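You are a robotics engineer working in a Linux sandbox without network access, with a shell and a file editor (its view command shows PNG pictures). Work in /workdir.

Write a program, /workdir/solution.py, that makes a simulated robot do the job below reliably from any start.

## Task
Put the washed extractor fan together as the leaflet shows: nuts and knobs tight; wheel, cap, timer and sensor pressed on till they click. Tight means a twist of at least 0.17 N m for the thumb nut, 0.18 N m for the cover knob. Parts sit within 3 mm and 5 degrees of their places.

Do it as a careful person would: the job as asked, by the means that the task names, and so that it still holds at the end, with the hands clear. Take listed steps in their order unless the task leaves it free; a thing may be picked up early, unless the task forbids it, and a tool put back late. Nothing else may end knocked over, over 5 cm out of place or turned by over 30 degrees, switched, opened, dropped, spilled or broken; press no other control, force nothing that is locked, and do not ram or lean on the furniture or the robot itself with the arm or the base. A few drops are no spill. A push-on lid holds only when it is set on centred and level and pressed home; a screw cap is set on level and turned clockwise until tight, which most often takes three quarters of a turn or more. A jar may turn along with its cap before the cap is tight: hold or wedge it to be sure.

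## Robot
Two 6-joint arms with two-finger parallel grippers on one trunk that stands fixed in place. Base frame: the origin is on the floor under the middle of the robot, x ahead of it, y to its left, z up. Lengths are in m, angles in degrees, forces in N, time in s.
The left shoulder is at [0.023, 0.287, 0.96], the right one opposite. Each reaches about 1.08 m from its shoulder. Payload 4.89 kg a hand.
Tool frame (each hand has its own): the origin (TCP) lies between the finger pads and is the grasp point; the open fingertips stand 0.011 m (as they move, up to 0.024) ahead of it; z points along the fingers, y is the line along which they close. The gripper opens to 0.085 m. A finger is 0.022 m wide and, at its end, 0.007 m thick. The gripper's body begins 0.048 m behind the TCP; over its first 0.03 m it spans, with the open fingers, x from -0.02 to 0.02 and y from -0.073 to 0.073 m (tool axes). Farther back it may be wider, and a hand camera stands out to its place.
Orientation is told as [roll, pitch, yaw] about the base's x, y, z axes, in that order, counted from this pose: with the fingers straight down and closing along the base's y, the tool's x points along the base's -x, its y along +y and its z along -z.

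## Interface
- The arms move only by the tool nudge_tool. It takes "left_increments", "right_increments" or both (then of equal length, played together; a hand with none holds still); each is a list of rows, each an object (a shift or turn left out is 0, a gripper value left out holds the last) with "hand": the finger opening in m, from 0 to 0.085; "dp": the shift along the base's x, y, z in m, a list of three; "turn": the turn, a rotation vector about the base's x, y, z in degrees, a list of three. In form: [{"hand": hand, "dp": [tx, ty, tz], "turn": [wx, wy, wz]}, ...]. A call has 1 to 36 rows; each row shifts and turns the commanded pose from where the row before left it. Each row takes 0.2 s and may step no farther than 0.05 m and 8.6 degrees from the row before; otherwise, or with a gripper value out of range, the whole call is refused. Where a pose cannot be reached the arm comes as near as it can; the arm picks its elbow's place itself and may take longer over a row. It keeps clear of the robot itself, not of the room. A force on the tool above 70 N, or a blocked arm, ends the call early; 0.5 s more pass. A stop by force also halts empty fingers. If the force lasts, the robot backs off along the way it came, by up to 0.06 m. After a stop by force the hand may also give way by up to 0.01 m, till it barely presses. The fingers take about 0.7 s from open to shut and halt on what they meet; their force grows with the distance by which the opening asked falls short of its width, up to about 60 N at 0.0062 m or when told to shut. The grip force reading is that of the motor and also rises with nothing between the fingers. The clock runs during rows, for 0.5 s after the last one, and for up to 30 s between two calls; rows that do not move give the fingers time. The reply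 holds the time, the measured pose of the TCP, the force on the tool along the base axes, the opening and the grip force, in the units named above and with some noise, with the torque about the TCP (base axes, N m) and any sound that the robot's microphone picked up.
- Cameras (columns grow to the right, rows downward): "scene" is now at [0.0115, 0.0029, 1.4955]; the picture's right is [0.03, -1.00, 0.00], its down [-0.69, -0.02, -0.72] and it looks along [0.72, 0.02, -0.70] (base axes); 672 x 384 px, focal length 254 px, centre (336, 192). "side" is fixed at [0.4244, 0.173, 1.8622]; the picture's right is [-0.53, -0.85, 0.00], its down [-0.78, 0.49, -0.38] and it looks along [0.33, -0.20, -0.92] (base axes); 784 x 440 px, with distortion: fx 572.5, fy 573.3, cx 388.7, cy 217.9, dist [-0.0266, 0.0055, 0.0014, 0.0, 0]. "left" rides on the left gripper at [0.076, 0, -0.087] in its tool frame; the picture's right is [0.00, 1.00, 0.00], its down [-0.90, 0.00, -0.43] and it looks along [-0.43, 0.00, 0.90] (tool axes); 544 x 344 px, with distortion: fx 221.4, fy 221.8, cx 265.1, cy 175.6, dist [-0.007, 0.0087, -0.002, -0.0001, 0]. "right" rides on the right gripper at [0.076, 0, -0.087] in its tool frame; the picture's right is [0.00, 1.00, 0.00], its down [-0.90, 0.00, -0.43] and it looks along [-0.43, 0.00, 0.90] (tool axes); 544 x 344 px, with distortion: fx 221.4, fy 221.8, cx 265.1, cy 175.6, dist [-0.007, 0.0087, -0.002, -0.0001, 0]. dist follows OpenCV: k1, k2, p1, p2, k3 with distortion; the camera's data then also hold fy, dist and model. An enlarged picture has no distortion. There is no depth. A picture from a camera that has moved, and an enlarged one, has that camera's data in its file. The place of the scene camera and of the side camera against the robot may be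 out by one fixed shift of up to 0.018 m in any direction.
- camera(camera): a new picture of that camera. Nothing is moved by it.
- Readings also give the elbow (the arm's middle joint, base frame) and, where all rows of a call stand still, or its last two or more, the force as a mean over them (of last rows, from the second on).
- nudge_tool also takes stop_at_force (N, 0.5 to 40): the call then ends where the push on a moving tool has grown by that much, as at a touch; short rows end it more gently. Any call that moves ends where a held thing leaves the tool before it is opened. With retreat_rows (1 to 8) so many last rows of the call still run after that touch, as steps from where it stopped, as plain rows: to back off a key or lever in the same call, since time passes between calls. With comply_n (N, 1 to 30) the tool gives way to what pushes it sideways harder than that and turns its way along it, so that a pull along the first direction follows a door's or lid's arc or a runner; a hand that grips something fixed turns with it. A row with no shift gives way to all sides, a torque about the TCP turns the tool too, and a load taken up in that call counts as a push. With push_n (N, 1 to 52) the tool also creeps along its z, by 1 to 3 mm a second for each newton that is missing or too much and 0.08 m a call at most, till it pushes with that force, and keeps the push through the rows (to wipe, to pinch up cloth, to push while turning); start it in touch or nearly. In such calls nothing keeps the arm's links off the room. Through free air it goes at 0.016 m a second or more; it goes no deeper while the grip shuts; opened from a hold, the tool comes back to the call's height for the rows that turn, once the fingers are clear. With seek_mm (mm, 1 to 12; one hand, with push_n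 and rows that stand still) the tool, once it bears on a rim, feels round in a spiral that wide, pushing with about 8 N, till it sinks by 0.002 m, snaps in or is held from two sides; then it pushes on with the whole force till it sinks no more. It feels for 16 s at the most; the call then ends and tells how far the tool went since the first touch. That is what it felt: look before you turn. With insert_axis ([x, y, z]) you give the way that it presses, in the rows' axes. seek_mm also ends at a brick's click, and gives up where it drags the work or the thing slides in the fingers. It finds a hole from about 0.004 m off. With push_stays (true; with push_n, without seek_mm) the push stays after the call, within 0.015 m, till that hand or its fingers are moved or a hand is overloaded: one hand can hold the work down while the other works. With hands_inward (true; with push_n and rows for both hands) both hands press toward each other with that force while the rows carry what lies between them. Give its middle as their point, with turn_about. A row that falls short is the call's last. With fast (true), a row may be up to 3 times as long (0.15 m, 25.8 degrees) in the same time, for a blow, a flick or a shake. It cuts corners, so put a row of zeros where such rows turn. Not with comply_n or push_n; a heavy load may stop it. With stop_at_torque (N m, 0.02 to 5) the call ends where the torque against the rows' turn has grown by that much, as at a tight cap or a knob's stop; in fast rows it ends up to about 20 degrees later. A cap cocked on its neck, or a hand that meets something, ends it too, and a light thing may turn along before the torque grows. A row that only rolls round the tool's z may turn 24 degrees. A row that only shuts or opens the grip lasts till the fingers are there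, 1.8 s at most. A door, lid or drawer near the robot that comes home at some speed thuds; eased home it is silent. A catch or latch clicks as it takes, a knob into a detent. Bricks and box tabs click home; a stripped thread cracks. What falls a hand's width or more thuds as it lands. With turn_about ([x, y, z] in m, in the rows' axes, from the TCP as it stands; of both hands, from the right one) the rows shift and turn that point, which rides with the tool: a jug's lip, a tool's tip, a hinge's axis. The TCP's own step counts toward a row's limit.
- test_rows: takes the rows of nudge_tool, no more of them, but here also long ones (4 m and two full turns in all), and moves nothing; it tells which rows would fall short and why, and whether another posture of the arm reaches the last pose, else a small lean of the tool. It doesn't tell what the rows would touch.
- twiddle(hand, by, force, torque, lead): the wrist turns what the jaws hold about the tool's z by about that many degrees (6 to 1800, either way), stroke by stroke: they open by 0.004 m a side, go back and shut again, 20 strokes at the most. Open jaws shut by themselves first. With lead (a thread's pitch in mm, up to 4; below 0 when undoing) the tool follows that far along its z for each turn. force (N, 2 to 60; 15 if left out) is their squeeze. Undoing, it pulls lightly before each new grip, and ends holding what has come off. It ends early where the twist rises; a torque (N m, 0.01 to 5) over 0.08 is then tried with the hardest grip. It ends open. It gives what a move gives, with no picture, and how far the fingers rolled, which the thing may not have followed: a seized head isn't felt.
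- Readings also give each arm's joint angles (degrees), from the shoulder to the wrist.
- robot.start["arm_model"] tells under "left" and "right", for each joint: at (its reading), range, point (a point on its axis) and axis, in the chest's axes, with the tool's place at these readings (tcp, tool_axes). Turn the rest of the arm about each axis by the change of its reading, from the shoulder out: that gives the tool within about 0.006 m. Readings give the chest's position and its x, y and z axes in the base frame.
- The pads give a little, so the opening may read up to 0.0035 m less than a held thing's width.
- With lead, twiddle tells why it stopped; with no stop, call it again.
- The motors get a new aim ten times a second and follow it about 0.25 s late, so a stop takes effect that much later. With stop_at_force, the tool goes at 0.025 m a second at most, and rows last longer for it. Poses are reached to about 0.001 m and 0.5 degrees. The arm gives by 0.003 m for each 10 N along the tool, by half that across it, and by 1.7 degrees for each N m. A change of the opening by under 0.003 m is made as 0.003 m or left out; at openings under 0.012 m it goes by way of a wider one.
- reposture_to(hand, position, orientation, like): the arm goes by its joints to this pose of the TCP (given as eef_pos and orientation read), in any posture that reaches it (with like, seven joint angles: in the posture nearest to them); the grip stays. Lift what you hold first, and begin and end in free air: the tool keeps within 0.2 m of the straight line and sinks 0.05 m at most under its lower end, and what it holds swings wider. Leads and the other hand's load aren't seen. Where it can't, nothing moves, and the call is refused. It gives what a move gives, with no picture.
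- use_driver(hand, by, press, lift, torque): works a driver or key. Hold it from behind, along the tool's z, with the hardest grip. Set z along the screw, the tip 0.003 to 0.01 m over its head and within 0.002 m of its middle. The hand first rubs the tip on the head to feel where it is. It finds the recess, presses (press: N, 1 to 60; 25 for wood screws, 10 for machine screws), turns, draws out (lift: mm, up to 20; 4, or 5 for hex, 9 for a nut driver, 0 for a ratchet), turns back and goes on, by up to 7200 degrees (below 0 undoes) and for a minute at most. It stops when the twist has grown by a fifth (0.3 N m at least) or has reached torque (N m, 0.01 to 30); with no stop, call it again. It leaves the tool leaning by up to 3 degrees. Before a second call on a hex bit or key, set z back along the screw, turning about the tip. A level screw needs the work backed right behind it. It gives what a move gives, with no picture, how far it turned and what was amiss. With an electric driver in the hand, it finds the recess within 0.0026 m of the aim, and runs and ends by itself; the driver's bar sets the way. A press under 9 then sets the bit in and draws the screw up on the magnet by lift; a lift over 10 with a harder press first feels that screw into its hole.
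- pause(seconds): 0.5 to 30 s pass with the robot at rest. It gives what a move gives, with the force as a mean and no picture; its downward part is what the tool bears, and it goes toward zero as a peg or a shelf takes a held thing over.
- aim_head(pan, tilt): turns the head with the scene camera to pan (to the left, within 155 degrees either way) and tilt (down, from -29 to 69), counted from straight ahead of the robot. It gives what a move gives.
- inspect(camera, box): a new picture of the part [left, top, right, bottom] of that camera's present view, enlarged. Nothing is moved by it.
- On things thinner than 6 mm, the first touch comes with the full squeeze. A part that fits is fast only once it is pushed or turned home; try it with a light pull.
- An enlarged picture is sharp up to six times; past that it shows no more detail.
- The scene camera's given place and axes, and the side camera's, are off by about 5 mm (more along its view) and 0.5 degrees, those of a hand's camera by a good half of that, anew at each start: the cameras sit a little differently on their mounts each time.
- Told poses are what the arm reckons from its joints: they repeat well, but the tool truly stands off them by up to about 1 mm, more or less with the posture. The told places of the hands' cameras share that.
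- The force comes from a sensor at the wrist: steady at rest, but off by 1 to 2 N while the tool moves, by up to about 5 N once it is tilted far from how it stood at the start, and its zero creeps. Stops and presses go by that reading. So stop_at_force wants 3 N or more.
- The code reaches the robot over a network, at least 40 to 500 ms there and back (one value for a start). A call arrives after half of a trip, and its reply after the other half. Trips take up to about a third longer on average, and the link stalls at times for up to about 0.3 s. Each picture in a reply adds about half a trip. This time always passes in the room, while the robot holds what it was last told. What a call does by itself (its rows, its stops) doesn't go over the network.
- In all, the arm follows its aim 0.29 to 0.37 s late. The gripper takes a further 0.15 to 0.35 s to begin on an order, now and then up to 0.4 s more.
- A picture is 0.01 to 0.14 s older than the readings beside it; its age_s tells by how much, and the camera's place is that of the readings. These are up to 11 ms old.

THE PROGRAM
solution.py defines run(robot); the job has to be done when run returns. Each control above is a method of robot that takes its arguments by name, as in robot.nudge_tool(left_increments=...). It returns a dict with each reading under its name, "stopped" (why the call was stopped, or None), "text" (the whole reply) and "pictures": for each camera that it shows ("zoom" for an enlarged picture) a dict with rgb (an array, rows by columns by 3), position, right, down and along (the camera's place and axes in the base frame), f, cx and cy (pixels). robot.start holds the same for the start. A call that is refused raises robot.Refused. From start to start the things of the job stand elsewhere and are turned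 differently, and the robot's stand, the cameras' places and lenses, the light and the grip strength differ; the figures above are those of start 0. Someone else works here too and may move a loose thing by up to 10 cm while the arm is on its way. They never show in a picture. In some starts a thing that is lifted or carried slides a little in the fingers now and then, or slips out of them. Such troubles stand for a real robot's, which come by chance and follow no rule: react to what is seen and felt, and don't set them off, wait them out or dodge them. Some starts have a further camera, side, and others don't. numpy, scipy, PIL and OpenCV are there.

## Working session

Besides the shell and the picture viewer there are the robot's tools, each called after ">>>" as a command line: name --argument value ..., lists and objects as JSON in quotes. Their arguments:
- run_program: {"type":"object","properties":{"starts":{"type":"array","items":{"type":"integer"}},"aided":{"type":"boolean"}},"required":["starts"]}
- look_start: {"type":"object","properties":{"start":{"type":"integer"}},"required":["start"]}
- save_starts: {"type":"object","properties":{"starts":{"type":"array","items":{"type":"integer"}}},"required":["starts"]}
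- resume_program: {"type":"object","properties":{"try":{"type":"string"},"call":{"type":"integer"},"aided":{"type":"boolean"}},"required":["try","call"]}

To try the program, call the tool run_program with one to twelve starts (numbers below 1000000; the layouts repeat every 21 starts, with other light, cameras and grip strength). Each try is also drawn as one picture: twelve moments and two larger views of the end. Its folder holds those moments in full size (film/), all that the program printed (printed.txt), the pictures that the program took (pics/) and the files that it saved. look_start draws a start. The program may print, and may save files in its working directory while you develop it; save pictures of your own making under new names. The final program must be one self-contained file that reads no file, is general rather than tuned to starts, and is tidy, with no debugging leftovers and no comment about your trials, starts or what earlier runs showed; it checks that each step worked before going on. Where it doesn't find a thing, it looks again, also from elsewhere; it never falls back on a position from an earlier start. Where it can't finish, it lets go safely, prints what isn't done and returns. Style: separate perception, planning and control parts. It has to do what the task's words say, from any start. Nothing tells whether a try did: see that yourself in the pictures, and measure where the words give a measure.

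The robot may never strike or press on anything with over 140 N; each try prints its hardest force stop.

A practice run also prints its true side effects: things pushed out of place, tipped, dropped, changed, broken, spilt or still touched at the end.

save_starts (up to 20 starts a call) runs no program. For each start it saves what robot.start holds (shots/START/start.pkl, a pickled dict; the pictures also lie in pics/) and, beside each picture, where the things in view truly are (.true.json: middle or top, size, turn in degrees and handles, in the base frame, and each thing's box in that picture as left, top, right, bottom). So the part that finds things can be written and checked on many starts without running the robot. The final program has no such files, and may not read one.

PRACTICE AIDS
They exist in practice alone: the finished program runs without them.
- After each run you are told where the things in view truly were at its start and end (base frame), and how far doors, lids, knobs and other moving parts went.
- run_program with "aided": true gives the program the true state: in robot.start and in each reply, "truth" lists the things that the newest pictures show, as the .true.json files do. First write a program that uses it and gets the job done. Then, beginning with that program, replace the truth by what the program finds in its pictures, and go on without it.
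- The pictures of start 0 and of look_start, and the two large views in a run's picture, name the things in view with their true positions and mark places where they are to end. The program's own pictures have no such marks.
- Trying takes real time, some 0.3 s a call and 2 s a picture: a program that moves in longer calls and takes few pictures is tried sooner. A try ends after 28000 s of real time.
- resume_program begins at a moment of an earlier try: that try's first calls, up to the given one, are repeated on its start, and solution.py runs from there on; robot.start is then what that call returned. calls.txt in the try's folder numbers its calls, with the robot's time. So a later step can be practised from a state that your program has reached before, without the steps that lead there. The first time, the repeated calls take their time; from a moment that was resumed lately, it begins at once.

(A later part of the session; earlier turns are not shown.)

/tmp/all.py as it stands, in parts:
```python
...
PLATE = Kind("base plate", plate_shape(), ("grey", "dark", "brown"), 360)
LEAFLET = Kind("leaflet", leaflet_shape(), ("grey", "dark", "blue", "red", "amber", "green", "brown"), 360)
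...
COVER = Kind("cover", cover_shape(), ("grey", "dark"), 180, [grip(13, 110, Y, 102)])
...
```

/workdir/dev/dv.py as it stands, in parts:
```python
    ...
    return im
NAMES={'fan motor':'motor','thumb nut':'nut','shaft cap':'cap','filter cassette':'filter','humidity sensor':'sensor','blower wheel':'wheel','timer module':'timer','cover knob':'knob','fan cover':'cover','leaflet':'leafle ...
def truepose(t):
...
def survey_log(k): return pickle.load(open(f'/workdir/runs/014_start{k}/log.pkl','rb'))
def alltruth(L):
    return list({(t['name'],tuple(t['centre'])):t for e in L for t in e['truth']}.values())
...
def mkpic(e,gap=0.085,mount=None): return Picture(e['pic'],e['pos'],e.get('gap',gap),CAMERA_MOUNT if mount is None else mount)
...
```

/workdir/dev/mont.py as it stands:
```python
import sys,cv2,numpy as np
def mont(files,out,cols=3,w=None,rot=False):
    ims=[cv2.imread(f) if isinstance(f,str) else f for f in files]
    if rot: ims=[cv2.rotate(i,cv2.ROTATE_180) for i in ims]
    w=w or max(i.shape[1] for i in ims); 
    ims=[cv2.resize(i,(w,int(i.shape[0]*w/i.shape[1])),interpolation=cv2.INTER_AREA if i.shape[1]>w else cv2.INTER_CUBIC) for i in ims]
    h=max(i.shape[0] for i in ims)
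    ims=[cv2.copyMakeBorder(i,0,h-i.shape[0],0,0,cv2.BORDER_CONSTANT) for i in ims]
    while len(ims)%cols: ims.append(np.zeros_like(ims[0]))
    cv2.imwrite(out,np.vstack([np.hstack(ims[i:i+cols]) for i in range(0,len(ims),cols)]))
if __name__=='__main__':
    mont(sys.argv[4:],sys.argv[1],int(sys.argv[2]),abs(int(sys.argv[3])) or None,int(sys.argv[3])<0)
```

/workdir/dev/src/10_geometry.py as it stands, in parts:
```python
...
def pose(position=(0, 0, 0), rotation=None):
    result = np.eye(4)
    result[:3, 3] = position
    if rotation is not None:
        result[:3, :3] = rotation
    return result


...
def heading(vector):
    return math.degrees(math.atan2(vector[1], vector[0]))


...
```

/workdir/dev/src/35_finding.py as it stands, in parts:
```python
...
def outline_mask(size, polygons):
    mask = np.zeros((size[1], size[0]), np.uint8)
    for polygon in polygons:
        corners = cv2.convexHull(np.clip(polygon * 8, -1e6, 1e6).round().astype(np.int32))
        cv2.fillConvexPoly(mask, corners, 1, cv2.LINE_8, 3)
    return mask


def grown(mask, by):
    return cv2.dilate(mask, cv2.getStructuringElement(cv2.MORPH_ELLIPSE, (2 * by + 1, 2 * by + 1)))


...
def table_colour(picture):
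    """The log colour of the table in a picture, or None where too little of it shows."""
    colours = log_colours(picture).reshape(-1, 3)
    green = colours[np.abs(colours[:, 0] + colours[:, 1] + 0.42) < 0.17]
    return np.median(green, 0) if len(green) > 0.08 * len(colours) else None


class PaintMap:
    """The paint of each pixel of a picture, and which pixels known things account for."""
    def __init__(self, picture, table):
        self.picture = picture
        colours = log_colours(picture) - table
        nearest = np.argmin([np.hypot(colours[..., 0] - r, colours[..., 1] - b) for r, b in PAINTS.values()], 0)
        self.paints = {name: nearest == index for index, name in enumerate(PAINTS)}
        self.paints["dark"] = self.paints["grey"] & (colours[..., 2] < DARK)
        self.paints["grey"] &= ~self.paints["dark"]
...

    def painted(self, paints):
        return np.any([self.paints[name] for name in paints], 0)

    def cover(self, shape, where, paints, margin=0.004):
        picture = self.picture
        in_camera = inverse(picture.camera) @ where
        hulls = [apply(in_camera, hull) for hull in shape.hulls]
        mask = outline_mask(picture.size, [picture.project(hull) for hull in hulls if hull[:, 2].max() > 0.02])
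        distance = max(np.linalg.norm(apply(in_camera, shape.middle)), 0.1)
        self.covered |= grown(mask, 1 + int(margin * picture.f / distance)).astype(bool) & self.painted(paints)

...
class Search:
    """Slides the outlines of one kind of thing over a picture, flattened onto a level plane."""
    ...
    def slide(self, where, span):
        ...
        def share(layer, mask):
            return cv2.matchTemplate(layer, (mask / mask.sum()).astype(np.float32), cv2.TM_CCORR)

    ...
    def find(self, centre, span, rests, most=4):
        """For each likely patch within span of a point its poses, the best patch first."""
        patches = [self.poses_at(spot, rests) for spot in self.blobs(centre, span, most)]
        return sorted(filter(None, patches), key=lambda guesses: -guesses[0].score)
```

View /tmp/a.jpg

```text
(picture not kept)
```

```bash
cd /workdir/dev; python3 - <<'E'
s=open('src/35_finding.py').read()
s=s.replace("mask.astype(np.float32) / mask.sum(), cv2.TM_CCORR","(mask / mask.sum()).astype(np.float32), cv2.TM_CCORR")
s=s.replace('''        self.covered = np.zeros(nearest.shape, bool)
        self.cover(picture.gripper, picture.tool, ("grey", "dark", "brown"), 0.005)
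''','''        table_top = np.argwhere(cv2.erode(self.paints["table"].astype(np.uint8), np.ones((9, 9))))[:, ::-1]
        beyond = grown(outline_mask(picture.size, [table_top] if len(table_top) else []), 3) == 0
        self.covered = beyond & self.painted(("grey", "brown"))
        self.cover(picture.gripper, picture.tool, ("grey", "dark", "brown"), 0.004)
''')
open('src/35_finding.py','w').write(s)
E
cat > /tmp/t.py <<'E'
exec(open('/workdir/dev/dv.py').read())
for k in (5,8):
  L=survey_log(k); print(k,[(t['name'],t['centre'][:2],t['yaw']) for t in alltruth(L) if t['name'] in('leaflet','fan cover')])
  for kind in (PLATE,COVER,LEAFLET):
    for i in range(8):
        P=mkpic(L[i]); M=PaintMap(P,table_colour(P)); t0=time.time()
        r=Search(M,kind,0.74).find(np.array([0.85,0]),0.6,kind.lies)
        print(kind.name,i,[(round(g[0].score,2),g[0].pose[:2,3].round(3).tolist(),round(heading(g[0].pose[:,0]))) for g in r[:2]],round(time.time()-t0,2))
E
python3 /tmp/t.py
```

```text
5 [('fan cover', [0.844, 0.222], -4.0), ('leaflet', [1.156, -0.129], -104.0)]
base plate 0 [(0.71, [0.817, -0.06], 0)] 0.15
base plate 1 [(0.94, [0.817, -0.049], 0), (0.67, [0.828, 0.256], 165)] 0.39
base plate 2 [(0.86, [0.817, -0.049], 0), (0.67, [0.921, 0.228], 90)] 0.22
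base plate 3 [(0.74, [0.817, -0.044], 0), (0.42, [1.008, -0.245], 75)] 0.27
base plate 4 [(0.86, [0.812, -0.049], 0), (0.72, [0.855, 0.245], 90)] 0.56
base plate 5 [(0.93, [0.812, -0.044], 0), (0.73, [1.144, -0.261], 60)] 0.26
base plate 6 [(0.58, [0.904, 0.185], 0), (0.48, [0.883, 0.642], 60)] 0.53
base plate 7 [(0.95, [0.812, -0.049], 0), (0.59, [1.133, -0.163], 165)] 0.41
cover 0 [(0.58, [0.81, 0.06], 90)] 0.08
cover 1 [(0.83, [0.83, 0.226], 165), (0.63, [0.78, -0.045], 90)] 0.19
cover 2 [(0.93, [0.84, 0.221], 0), (0.6, [0.79, -0.04], 105)] 0.18
cover 3 [(0.61, [0.785, -0.035], 75), (0.3, [1.011, -0.296], 15)] 0.13
cover 4 [(0.94, [0.845, 0.221], 0), (0.65, [0.795, -0.045], 90)] 0.26
cover 5 [(0.72, [0.815, -0.04], 90), (0.54, [1.096, -0.276], 15)] 0.2
cover 6 [(0.77, [0.845, 0.216], 0), (0.22, [1.016, 0.095], 120)] 0.12
cover 7 [(0.95, [0.845, 0.231], 0), (0.72, [0.795, -0.05], 90)] 0.19
leaflet 0 [(0.49, [0.806, 0.106], -165)] 0.2
leaflet 1 [(0.59, [0.815, 0.071], 180), (0.48, [0.823, 0.062], 165)] 0.41
leaflet 2 [(0.47, [0.841, 0.124], 165)] 0.19
leaflet 3 [(0.47, [0.752, -0.071], -30)] 0.27
leaflet 4 [(0.52, [0.832, 0.053], 180), (0.49, [0.832, 0.062], 180)] 0.37
leaflet 5 [(0.41, [0.965, -0.195], -105), (0.39, [0.841, -0.169], -165)] 0.41
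leaflet 6 [(0.5, [0.832, 0.213], 180)] 0.2
leaflet 7 [(0.61, [0.788, 0.098], -15), (0.43, [0.903, -0.071], -120)] 0.39
8 [('fan cover', [0.88, 0.334], 89.0), ('leaflet', [1.101, 0.086], -97.0)]
base plate 0 [(0.88, [0.768, 0.044], 0), (0.63, [0.888, 0.337], 180)] 0.25
base plate 1 [(0.76, [0.768, 0.049], 0), (0.75, [1.062, -0.016], 0)] 0.37
base plate 2 [(0.92, [0.774, 0.049], 0), (0.59, [1.068, 0.076], 15)] 0.4
base plate 3 [(0.86, [0.763, 0.054], 0)] 0.14
base plate 4 [(0.89, [0.768, 0.049], 0), (0.69, [0.91, 0.435], 90)] 0.36
base plate 5 [(0.63, [1.057, 0.011], -165), (0.54, [0.796, 0.005], 105)] 0.23
base plate 6 [(0.64, [0.921, 0.365], 90), (0.56, [1.046, 0.016], 30)] 0.26
base plate 7 [(0.82, [0.763, 0.049], 0), (0.75, [1.106, -0.027], 90)] 0.41
cover 0 [(0.9, [0.89, 0.336], 90), (0.62, [0.76, 0.04], 90)] 0.13
cover 1 [(0.86, [0.87, 0.346], 75), (0.59, [0.76, 0.025], 0)] 0.17
cover 2 [(0.64, [0.765, 0.045], 90), (0.5, [0.84, 0.346], 60)] 0.19
cover 3 [(0.6, [0.77, 0.045], 75)] 0.06
cover 4 [(0.91, [0.885, 0.341], 90), (0.68, [0.76, 0.045], 90)] 0.17
cover 5 [(0.51, [1.001, -0.035], 60), (0.37, [0.785, -0.06], 120)] 0.13
cover 6 [(0.84, [0.885, 0.336], 90), (0.42, [0.8, 0.105], 105)] 0.17
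cover 7 [(0.85, [1.101, -0.04], 0), (0.79, [0.89, 0.326], 75)] 0.19
leaflet 0 [(0.52, [0.806, 0.24], 150), (0.43, [0.77, 0.231], 180)] 0.36
leaflet 1 [(0.59, [0.823, 0.133], 165), (0.49, [0.797, 0.186], 150)] 0.39
leaflet 2 [(0.53, [0.797, 0.151], 165)] 0.16
leaflet 3 [(0.35, [0.717, -0.169], 165)] 0.23
leaflet 4 [(0.5, [0.832, 0.204], 165), (0.5, [0.823, 0.186], 150)] 0.52
leaflet 5 [(0.3, [0.85, -0.098], -60)] 0.2
leaflet 6 [(0.54, [0.885, 0.248], 165)] 0.17
leaflet 7 [(0.68, [0.921, 0.018], -105), (0.67, [0.894, 0.018], -105)] 0.56
```

```bash
cd /workdir; ls; ls dev dev/src; cat dev/src/00_head.py dev/src/10_geometry.py dev/src/20_shapes.py
```

```text
dev
pics
runs
shots
solution.py
start0
dev:
cal0.pkl
dv.py
e1.py
e10.py
e11.py
e12.py
e2.py
e3.py
e4.py
e5.py
e6.py
e7.py
e8.py
e9.py
m_all.py
m_ortho.py
m_parts.py
m_plate.py
m_plate2.py
meas.py
mont.py
src
xlib.py

dev/src:
00_head.py
10_geometry.py
20_shapes.py
22_models.py
24_kinds.py
30_edges.py
35_finding.py
"""Puts the extractor fan together as its leaflet shows.

The parts of the program, in their order:
  geometry and models  what the fan's parts and the gripper look like
  perception           finding and measuring them in the pictures of the hand cameras
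  planning             reach, clearance, grasps and paths
  control              moving the arms, and the skills built on that
  the job              the leaflet's steps, each one checked
"""

import math
from collections import namedtuple
from dataclasses import dataclass, field
from functools import cached_property, lru_cache

import cv2
import numpy as np
from scipy.spatial import ConvexHull
from scipy.spatial.transform import Rotation


# ======================================================================================
# Geometry: poses are 4 x 4 matrices, lengths are in m, angles in degrees
# ======================================================================================

MM = 0.001
UP = np.array([0.0, 0.0, 1.0])
TOOL_DOWN = np.diag([-1.0, 1.0, -1.0])


def unit(v):
    v = np.asarray(v, float)
    return v / np.maximum(np.linalg.norm(v, axis=-1, keepdims=True), 1e-12)


def turn(vector):
    """The rotation matrix of a rotation vector."""
    return cv2.Rodrigues(np.radians(np.asarray(vector, float)))[0]


def turn_vector(rotation):
    return Rotation.from_matrix(rotation).as_rotvec(degrees=True)


def rot_x(angle):
    return turn([angle, 0, 0])


def rot_y(angle):
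    return turn([0, angle, 0])


def rot_z(angle):
    return turn([0, 0, angle])


def pose(position=(0, 0, 0), rotation=None):
    result = np.eye(4)
    result[:3, 3] = position
    if rotation is not None:
        result[:3, :3] = rotation
    return result


def inverse(frame):
    return pose(-frame[:3, :3].T @ frame[:3, 3], frame[:3, :3].T)


def apply(frame, points):
    return np.asarray(points, float) @ frame[:3, :3].T + frame[:3, 3]


def shifted(frame, shift):
    return pose(frame[:3, 3] + shift, frame[:3, :3])


def small_pose(six):
    """The pose of a shift in mm and a rotation vector."""
    return pose(np.asarray(six[:3]) * MM, turn(six[3:6]))


def wrap(angle, period=360.0):
    return (angle + period / 2) % period - period / 2


def heading(vector):
    return math.degrees(math.atan2(vector[1], vector[0]))


def angle_between(a, b):
    return math.degrees(math.acos(np.clip(unit(a) @ unit(b), -1, 1)))


def swing(a, b):
    """The least rotation that takes one direction to another."""
    axis = np.cross(a, b)
    return turn(unit(axis if np.linalg.norm(axis) > 1e-9 else np.roll(a, 1)) * angle_between(a, b))


def turned_about(frame, point, rotation):
    return pose(point + rotation @ (frame[:3, 3] - point), rotation @ frame[:3, :3])


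def tool_rotation(yaw, pitch=0.0):
    """Fingers down, then pitched about their closing line and turned about the vertical."""
    return rot_z(yaw) @ rot_y(pitch) @ TOOL_DOWN


# ======================================================================================
# Shapes: wire models for finding things, with the solids that hide the wires
# ======================================================================================

def ring_points(radius, count, phase=0.0):
    angles = np.radians(phase) + np.arange(count) * 2 * np.pi / count
    return radius * np.stack([np.cos(angles), np.sin(angles)], 1)


def rectangle(size_x, size_y):
    return np.array([[1, 1], [-1, 1], [-1, -1], [1, -1]]) * [size_x / 2, size_y / 2]


def extruded(outline, low, high):
    return np.vstack([np.c_[outline, np.full(len(outline), z)] for z in (low, high)])


def hull_planes(corners):
    """Rows (n, d) with n.x <= d inside the convex hull of some points."""
    return np.unique(np.round(ConvexHull(corners).equations, 7), axis=0) * [1, 1, 1, -1]


def ray_span(planes, starts, rays):
    """Where each ray enters and leaves a convex solid, as multiples of its length."""
    speed = rays @ planes[:, :3].T
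    room = planes[:, 3] - starts @ planes[:, :3].T
    at = room / np.where(np.abs(speed) < 1e-12, 1e-12, speed)
    return np.where(speed < 0, at, -np.inf).max(1), np.where(speed >= 0, at, np.inf).min(1)


class Shape:
    """A rigid thing, built in mm from upright boxes, prisms and turned profiles."""

    SKIN = 0.25 * MM

    def __init__(self, spacing=1.5):
        self.spacing = spacing * MM
        self.points, self.tangents = np.zeros((0, 3)), np.zeros((0, 3))
        self.cones, self.fillets = [], []
        self.solids, self.hulls = [], []

    def _wire(self, points, tangents):
        self.points = np.vstack([self.points, points])
        self.tangents = np.vstack([self.tangents, unit(tangents)])

    def _steps(self, length):
        count = max(2, int(length / self.spacing + 0.37))
        return (np.arange(count)[:, None] + 0.5) / count

    def line(self, a, b, trim=0.0):
        a, b = np.array(a) * MM, np.array(b) * MM
        cut = unit(b - a) * trim * MM
        points = a + cut + self._steps(np.linalg.norm(b - a)) * (b - a - 2 * cut)
        self._wire(points, np.tile(b - a, (len(points), 1)))
        return self

    def circle(self, radius, z, at=(0, 0)):
        flat = ring_points(1.0, max(12, len(self._steps(2 * np.pi * radius * MM))))
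        self._wire(np.c_[flat * radius + at, np.full(len(flat), z)] * MM,
                   np.c_[-flat[:, 1], flat[:, 0], np.zeros(len(flat))])
        return self

    def polygon(self, corners, trim=0.0):
        for a, b in zip(corners, np.roll(corners, -1, 0)):
            self.line(a, b, trim)
        return self

    def loop(self, outline, z, trim=0.0):
        return self.polygon(np.c_[outline, np.full(len(outline), z)], trim)

    def convex(self, corners, hollow=None, inset=0.0):
        corners = np.array(corners, float) * MM
        outer = hull_planes(corners) - [0, 0, 0, inset * MM]
        self.solids.append((outer, None if hollow is None else hull_planes(hollow * MM)))
        self.hulls.append(corners)
        return self

    def solid(self, outline, low, high, cavity=None):
        hollow = None if cavity is None else extruded(cavity, low - 9, high + 9)
        return self.convex(extruded(outline, low, high), hollow)

    def prism(self, outline, low, high, cavity=None, foot=True, trim=0.0):
        self.solid(outline, low, high, cavity).loop(outline, high, trim)
        if foot:
            self.loop(outline, low, trim)
        if cavity is not None:
            self.loop(cavity, high, trim)
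        if len(outline) == 4 and high - low > 6:
            for corner in outline:
                self.line([*corner, low], [*corner, high], max(trim, 1.0))
        return self

    def block(self, size, low, radius, at=(0, 0)):
        """A box whose edges are rounded."""
        middle, half = np.array([*at, low + size[2] / 2]), np.array(size) / 2 - radius
        self.convex(extruded(rectangle(*size[:2]) + at, low, low + size[2]), inset=0.3 * radius)
        for along, first, second in (np.roll(np.eye(3), k, 0) for k in range(3)):
            for a, b in ((first, second), (first, -second), (-first, second), (-first, -second)):
                steps = self._steps(2 * half @ along * MM) * 2 - 1
                if half @ along > 2:
                    axis = (middle + (a + b + steps * along) * half) * MM
                    self.fillets.append((axis, along, a, b, radius * MM))
        return self

    def turned(self, profile, at=(0, 0), bore=None, rims=None):
        """A profile of (radius, z) from the bottom up; rims lists the corners that show as edges."""
        cavity = None if bore is None else ring_points(bore, 24) + at
        for (r0, z0), (r1, z1) in zip(profile, profile[1:]):
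            if z1 > z0:
                corners = [np.c_[ring_points(r, 24) + at, np.full(24, z)] for r, z in ((r0, z0), (r1, z1))]
                self.convex(np.vstack(corners), None if bore is None else extruded(cavity, z0 - 9, z1 + 9))
                self.cones.append((np.array(at) * MM, r0 * MM, z0 * MM, r1 * MM, z1 * MM))
        for index in range(len(profile)) if rims is None else rims:
            self.circle(*profile[index], at)
        if bore is not None:
            self.circle(bore, profile[-1][1], at)
        return self

    @cached_property
    def corners(self):
        return np.vstack(self.hulls)

    @cached_property
    def middle(self):
        return (self.corners.min(0) + self.corners.max(0)) / 2

    @cached_property
    def radius(self):
        return float(np.linalg.norm(self.corners - self.middle, axis=1).max())

    def wires(self, eye):
        """Points and directions of the edges and of the outlines that round faces show to an eye."""
        points, tangents = [self.points], [self.tangents]
        for at, r0, z0, r1, z1 in self.cones:
            away = eye[:2] - at
            grazing = (r0 + (r1 - r0) / (z1 - z0) * (eye[2] - z0)) / max(np.linalg.norm(away), 1e-9)
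            if abs(grazing) > 0.95 or z1 - z0 < 1.5 * MM:
                continue
            for side in (1, -1):
                angle = math.atan2(away[1], away[0]) + side * math.acos(grazing)
                out = np.array([math.cos(angle), math.sin(angle)])
                a, b = np.r_[at + r0 * out, z0], np.r_[at + r1 * out, z1]
                points.append(a + self._steps(z1 - z0) * (b - a))
                tangents.append(np.tile(unit(b - a), (len(points[-1]), 1)))
        for axis, along, a, b, radius in self.fillets:
            on_a, on_b = (eye - axis[0]) @ a, (eye - axis[0]) @ b
            if on_a > 0 or on_b > 0:
                out = a + b if min(on_a, on_b) > 0 else abs(on_b) * a + abs(on_a) * b
                points.append(axis + radius * unit(out))
                tangents.append(np.tile(along, (len(axis), 1)))
        return np.vstack(points), np.vstack(tangents)

    def hides(self, points, eye, grow=-SKIN):
        """Which points this shape, grown all round by so much, hides from an eye."""
        rays = eye - points
        hidden = np.zeros(len(points), bool)
        for outer, inner in self.solids:
            enter, leave = ray_span(outer + [0, 0, 0, grow], points, rays)
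            enter, leave = np.maximum(enter, 0), np.minimum(leave, 1)
            hit = enter < leave
            if inner is not None and hit.any():
                hole_enter, hole_leave = ray_span(inner - [0, 0, 0, grow], points, rays)
                hit &= (hole_enter > enter) | (hole_leave < leave)
            hidden |= hit
        return hidden
```

```bash
cd /workdir; cat dev/src/22_models.py dev/src/24_kinds.py
```

```text
# ======================================================================================
# Models of the fan's parts (mm, from the middle of each one's underside) and of the gripper
# ======================================================================================

PLATE_HEIGHT = 24
MOTOR_SEAT, SENSOR_SEAT, TIMER_SEAT, FILTER_SEAT = (0, 16), (52, 78), (50, -60), (-38, -52)
STUDS = ((42, 16), (-42, 16))
POSTS = ((0, 92), (0, -92))


def plate_shape():
    """The base plate on its battens, from the middle of its top face."""
    shape = Shape(3).prism(rectangle(176, 236), -4.5, 0, trim=2)
    for side in (90, -90):
        shape.prism(rectangle(209.5, 29.5) + (0, side), -PLATE_HEIGHT, -4.5, trim=1)
    for at in STUDS:
        shape.turned([(6.1, 0), (6.1, 30.5), (3, 30.5), (3, 46), (2, 47)], at, rims=[0, 1, 4])
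    for at in POSTS:
        shape.turned([(7.8, 0), (6.6, 97), (3, 97), (3, 112), (2, 113)], at, rims=[0, 1, 4])
    shape.turned([(27.9, 0), (27.9, 6)], MOTOR_SEAT, bore=24.7, rims=[1])
    shape.turned([(12.3, 0), (12.3, 12.3)], SENSOR_SEAT)
    shape.prism(rectangle(33, 43) + TIMER_SEAT, 0, 13, trim=1)
    return shape.prism(rectangle(67.4, 21.4) + FILTER_SEAT, 0, 15, trim=1)


def motor_shape():
    shape = Shape().turned([(24, 0), (24, 30)]).circle(24, 9).circle(24, 20.5)
    shape.prism(rectangle(22, 106), 30, 32.5, foot=False).circle(3.7, 32.5, (0, 42)).circle(3.7, 32.5, (0, -42))
    return shape.turned([(8, 32.5), (8, 49), (3, 49), (3, 87), (2, 88)], rims=[0, 1, 4])


def nut_shape():
    shape = Shape(1).turned([(7, 0), (7, 3.5)], rims=[0])
    return shape.prism(ring_points(12.45, 12), 3.5, 13).circle(3.4, 13)


def wheel_shape():
    shape = Shape(2).turned([(46, 0), (46, 3)], rims=[0]).turned([(46, 20), (46, 22.5)], bore=40.9, rims=[1])
    shape.solid(ring_points(44, 24), 3, 20, cavity=ring_points(35, 24))
    return shape.turned([(11, 3), (11, 32)], bore=3.1, rims=[1])


def cap_shape():
    return Shape(1).turned([(9, 0), (9, 7.5), (8, 11.2), (5, 12)], rims=[0, 2])


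def sensor_shape():
    shape = Shape(1).turned([(7.7, 0), (9, 1), (9, 31.3), (6.7, 34)], rims=[0, 3])
    for stripe in (21.6, 24.6, 27.6):
        shape.circle(9, stripe - 0.37).circle(9, stripe + 0.37)
    return shape


def timer_shape():
    return Shape(1).block((36, 26, 34), 0, 2).turned([(6.1, 34), (6.1, 36)])


def filter_shape():
    shape = Shape().block((14, 60, 50), 0, 1.5)
    for x in (7, -7):
        shape.polygon([(x, 25, 5.5), (x, 25, 45.5), (x, -25, 45.5), (x, -25, 5.5)])
    return shape


def cover_shape():
    shape = Shape(3).prism(rectangle(224, 164), 0, 99.5, trim=2).block((66, 13, 21), 95.5, 2)
    return shape.circle(3.45, 99.5, (92, 0)).circle(3.45, 99.5, (-92, 0))


def knob_shape():
    shape = Shape(1).turned([(9, 0), (9, 6)], rims=[0]).prism(ring_points(15, 12), 6, 17)
    return shape.prism(ring_points(12, 12), 17, 20, foot=False)


def leaflet_shape():
    """A card that leans back on a strut; it faces along -x."""
    face = [(-96, 210, 2), (-96, -210, 2), (70, -210, 265), (70, 210, 265)]
    return Shape(6).polygon(face, trim=5).convex(face + [(96, 210, 0), (96, -210, 0)])


FINGER_WIDTH = 22 * MM
WIDEST_GAP = 85 * MM
CAMERA_MOUNT = pose([0.076, 0, -0.087], rot_z(90) @ rot_x(-25.46))


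def tip_reach(gap):
    """How far the fingertips stand ahead of the tool's origin."""
    return float(np.interp(gap, [0.025, 0.05, 0.07, WIDEST_GAP], [0.024, 0.021, 0.0165, 0.011]))


@lru_cache(None)
def gripper_shape(gap_mm):
    """Fingers, linkages and palm in the tool's frame."""
    half, tip = gap_mm / 2, tip_reach(gap_mm * MM) / MM
    knuckle = 64 + 9 * gap_mm / 85
    slabs = [(11, [(half, tip), (half + 7, tip), (half + 7, tip - 38), (half, tip - 38)]),
             (11, [(half + 7, tip - 4), (half + 13, tip - 7), (half + 13, tip - 42), (half + 7, tip - 42)]),
             (13.5, [(half + 7, tip - 28), (half + 29, tip - 41), (half + 31, tip - 50), (half, tip - 45)]),
             (13.5, [(half + 18, tip - 46), (half + 31, tip - 46), (knuckle, -58), (knuckle, -78), (40, -78)]),
             (19.5, [(half, tip - 40), (half + 14, tip - 38), (half + 16, tip - 48), (24, -60), (4, -56)])]
    shape = Shape().solid(rectangle(39, 84), -80, -48)
    for width, outline in slabs:
        for side in (1, -1):
            shape.convex([(x, side * y, z) for y, z in outline for x in (width, -width)])
    return shape


# ======================================================================================
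# The kinds of things on the table
# ======================================================================================

Grip = namedtuple("Grip", "width at across lowest")
Grip.__doc__ = "Pads this far apart meet round the point at, closing along across, no lower than lowest."


@dataclass(eq=False)
class Kind:
    """period is the turn after which a thing looks the same (0 if round). lies lists its own
    directions that point down as it is laid out, tumbles those that may do so after a fall."""

    name: str
    shape: Shape
    paints: tuple
    period: float
    grips: list = field(default_factory=list)
    lies: tuple = ((0, 0, -1),)
    tumbles: tuple = ()

    def resting(self, down, yaw, spot):
        """The pose of such a thing with its middle above a spot on a level surface."""
        rotation = rot_z(yaw) @ swing(down, -UP)
        position = spot - rotation @ self.shape.middle
        position[2] = spot[2] - (self.shape.corners @ rotation[2]).min()
        return pose(position, rotation)

    def yaws(self, down, step):
        period = self.period if abs(down[2]) == 1 else 360
        return np.arange(0, max(period, 1), step)


def grips_round(width, height, lowest, step=15, first=0):
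    return [grip(width, height, (*across, 0), lowest) for across in ring_points(1, 360 // step, first)[:180 // step]]


def grip(width, height, across, lowest):
    return Grip(width * MM, UP * height * MM, unit(across), lowest * MM)


X, Y, Z = (1, 0, 0), (0, 1, 0), (0, 0, 1)
ON_A_FLAT = (math.cos(math.pi / 12), math.sin(math.pi / 12), 0)
ANYWHERE = -99

PLATE = Kind("base plate", plate_shape(), ("grey", "dark", "brown"), 360)
LEAFLET = Kind("leaflet", leaflet_shape(), ("grey", "dark", "blue", "red", "amber", "green", "brown"), 360)
MOTOR = Kind("motor", motor_shape(), ("grey", "dark", "amber", "brown"), 180, grips_round(16, 43, 35))
NUT = Kind("thumb nut", nut_shape(), ("amber",), 30, grips_round(24, 8.5, 3.5, 30, 15), tumbles=(Z, ON_A_FLAT))
WHEEL = Kind("wheel", wheel_shape(), ("blue",), 0, grips_round(22, 24, 14))
CAP = Kind("cap", cap_shape(), ("red",), 0, grips_round(18, 5, 1.5), tumbles=(Z, X))
SENSOR = Kind("sensor", sensor_shape(), ("amber",), 0, grips_round(18, 24, 17) + [grip(34, 17, Z, ANYWHERE)],
              lies=(X, (0, 0, -1)), tumbles=(Z,))
TIMER = Kind("timer", timer_shape(), ("green",), 180,
             [grip(26, 24, Y, 17), grip(36, 24, X, 17), grip(36, 18, Z, ANYWHERE)],
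             lies=(Y, (0, 0, -1)), tumbles=(X, Z))
FILTER = Kind("filter", filter_shape(), ("grey", "dark"), 180, [grip(14, 40, X, 30), grip(60, 40, Y, 30)],
              tumbles=(X, Y))
COVER = Kind("cover", cover_shape(), ("grey", "dark"), 180, [grip(13, 110, Y, 102)])
KNOB = Kind("knob", knob_shape(), ("dark",), 30, grips_round(29.3, 12, 5, 30, 15), tumbles=(Z, ON_A_FLAT))

INVENTORY = (PLATE, COVER, LEAFLET, WHEEL, TIMER, CAP, SENSOR, NUT, NUT, FILTER, MOTOR, KNOB, KNOB)


@dataclass(eq=False)
class Thing:
    """One thing and what is known of it; its pose is None while it has not been found."""

    kind: Kind
    pose: np.ndarray = None
    fixed: bool = False
    fallen: bool = False

    @property
    def middle(self):
        return apply(self.pose, self.kind.shape.middle)

    @property
    def rests(self):
        return self.kind.lies + (self.kind.tumbles if self.fallen else ())
```

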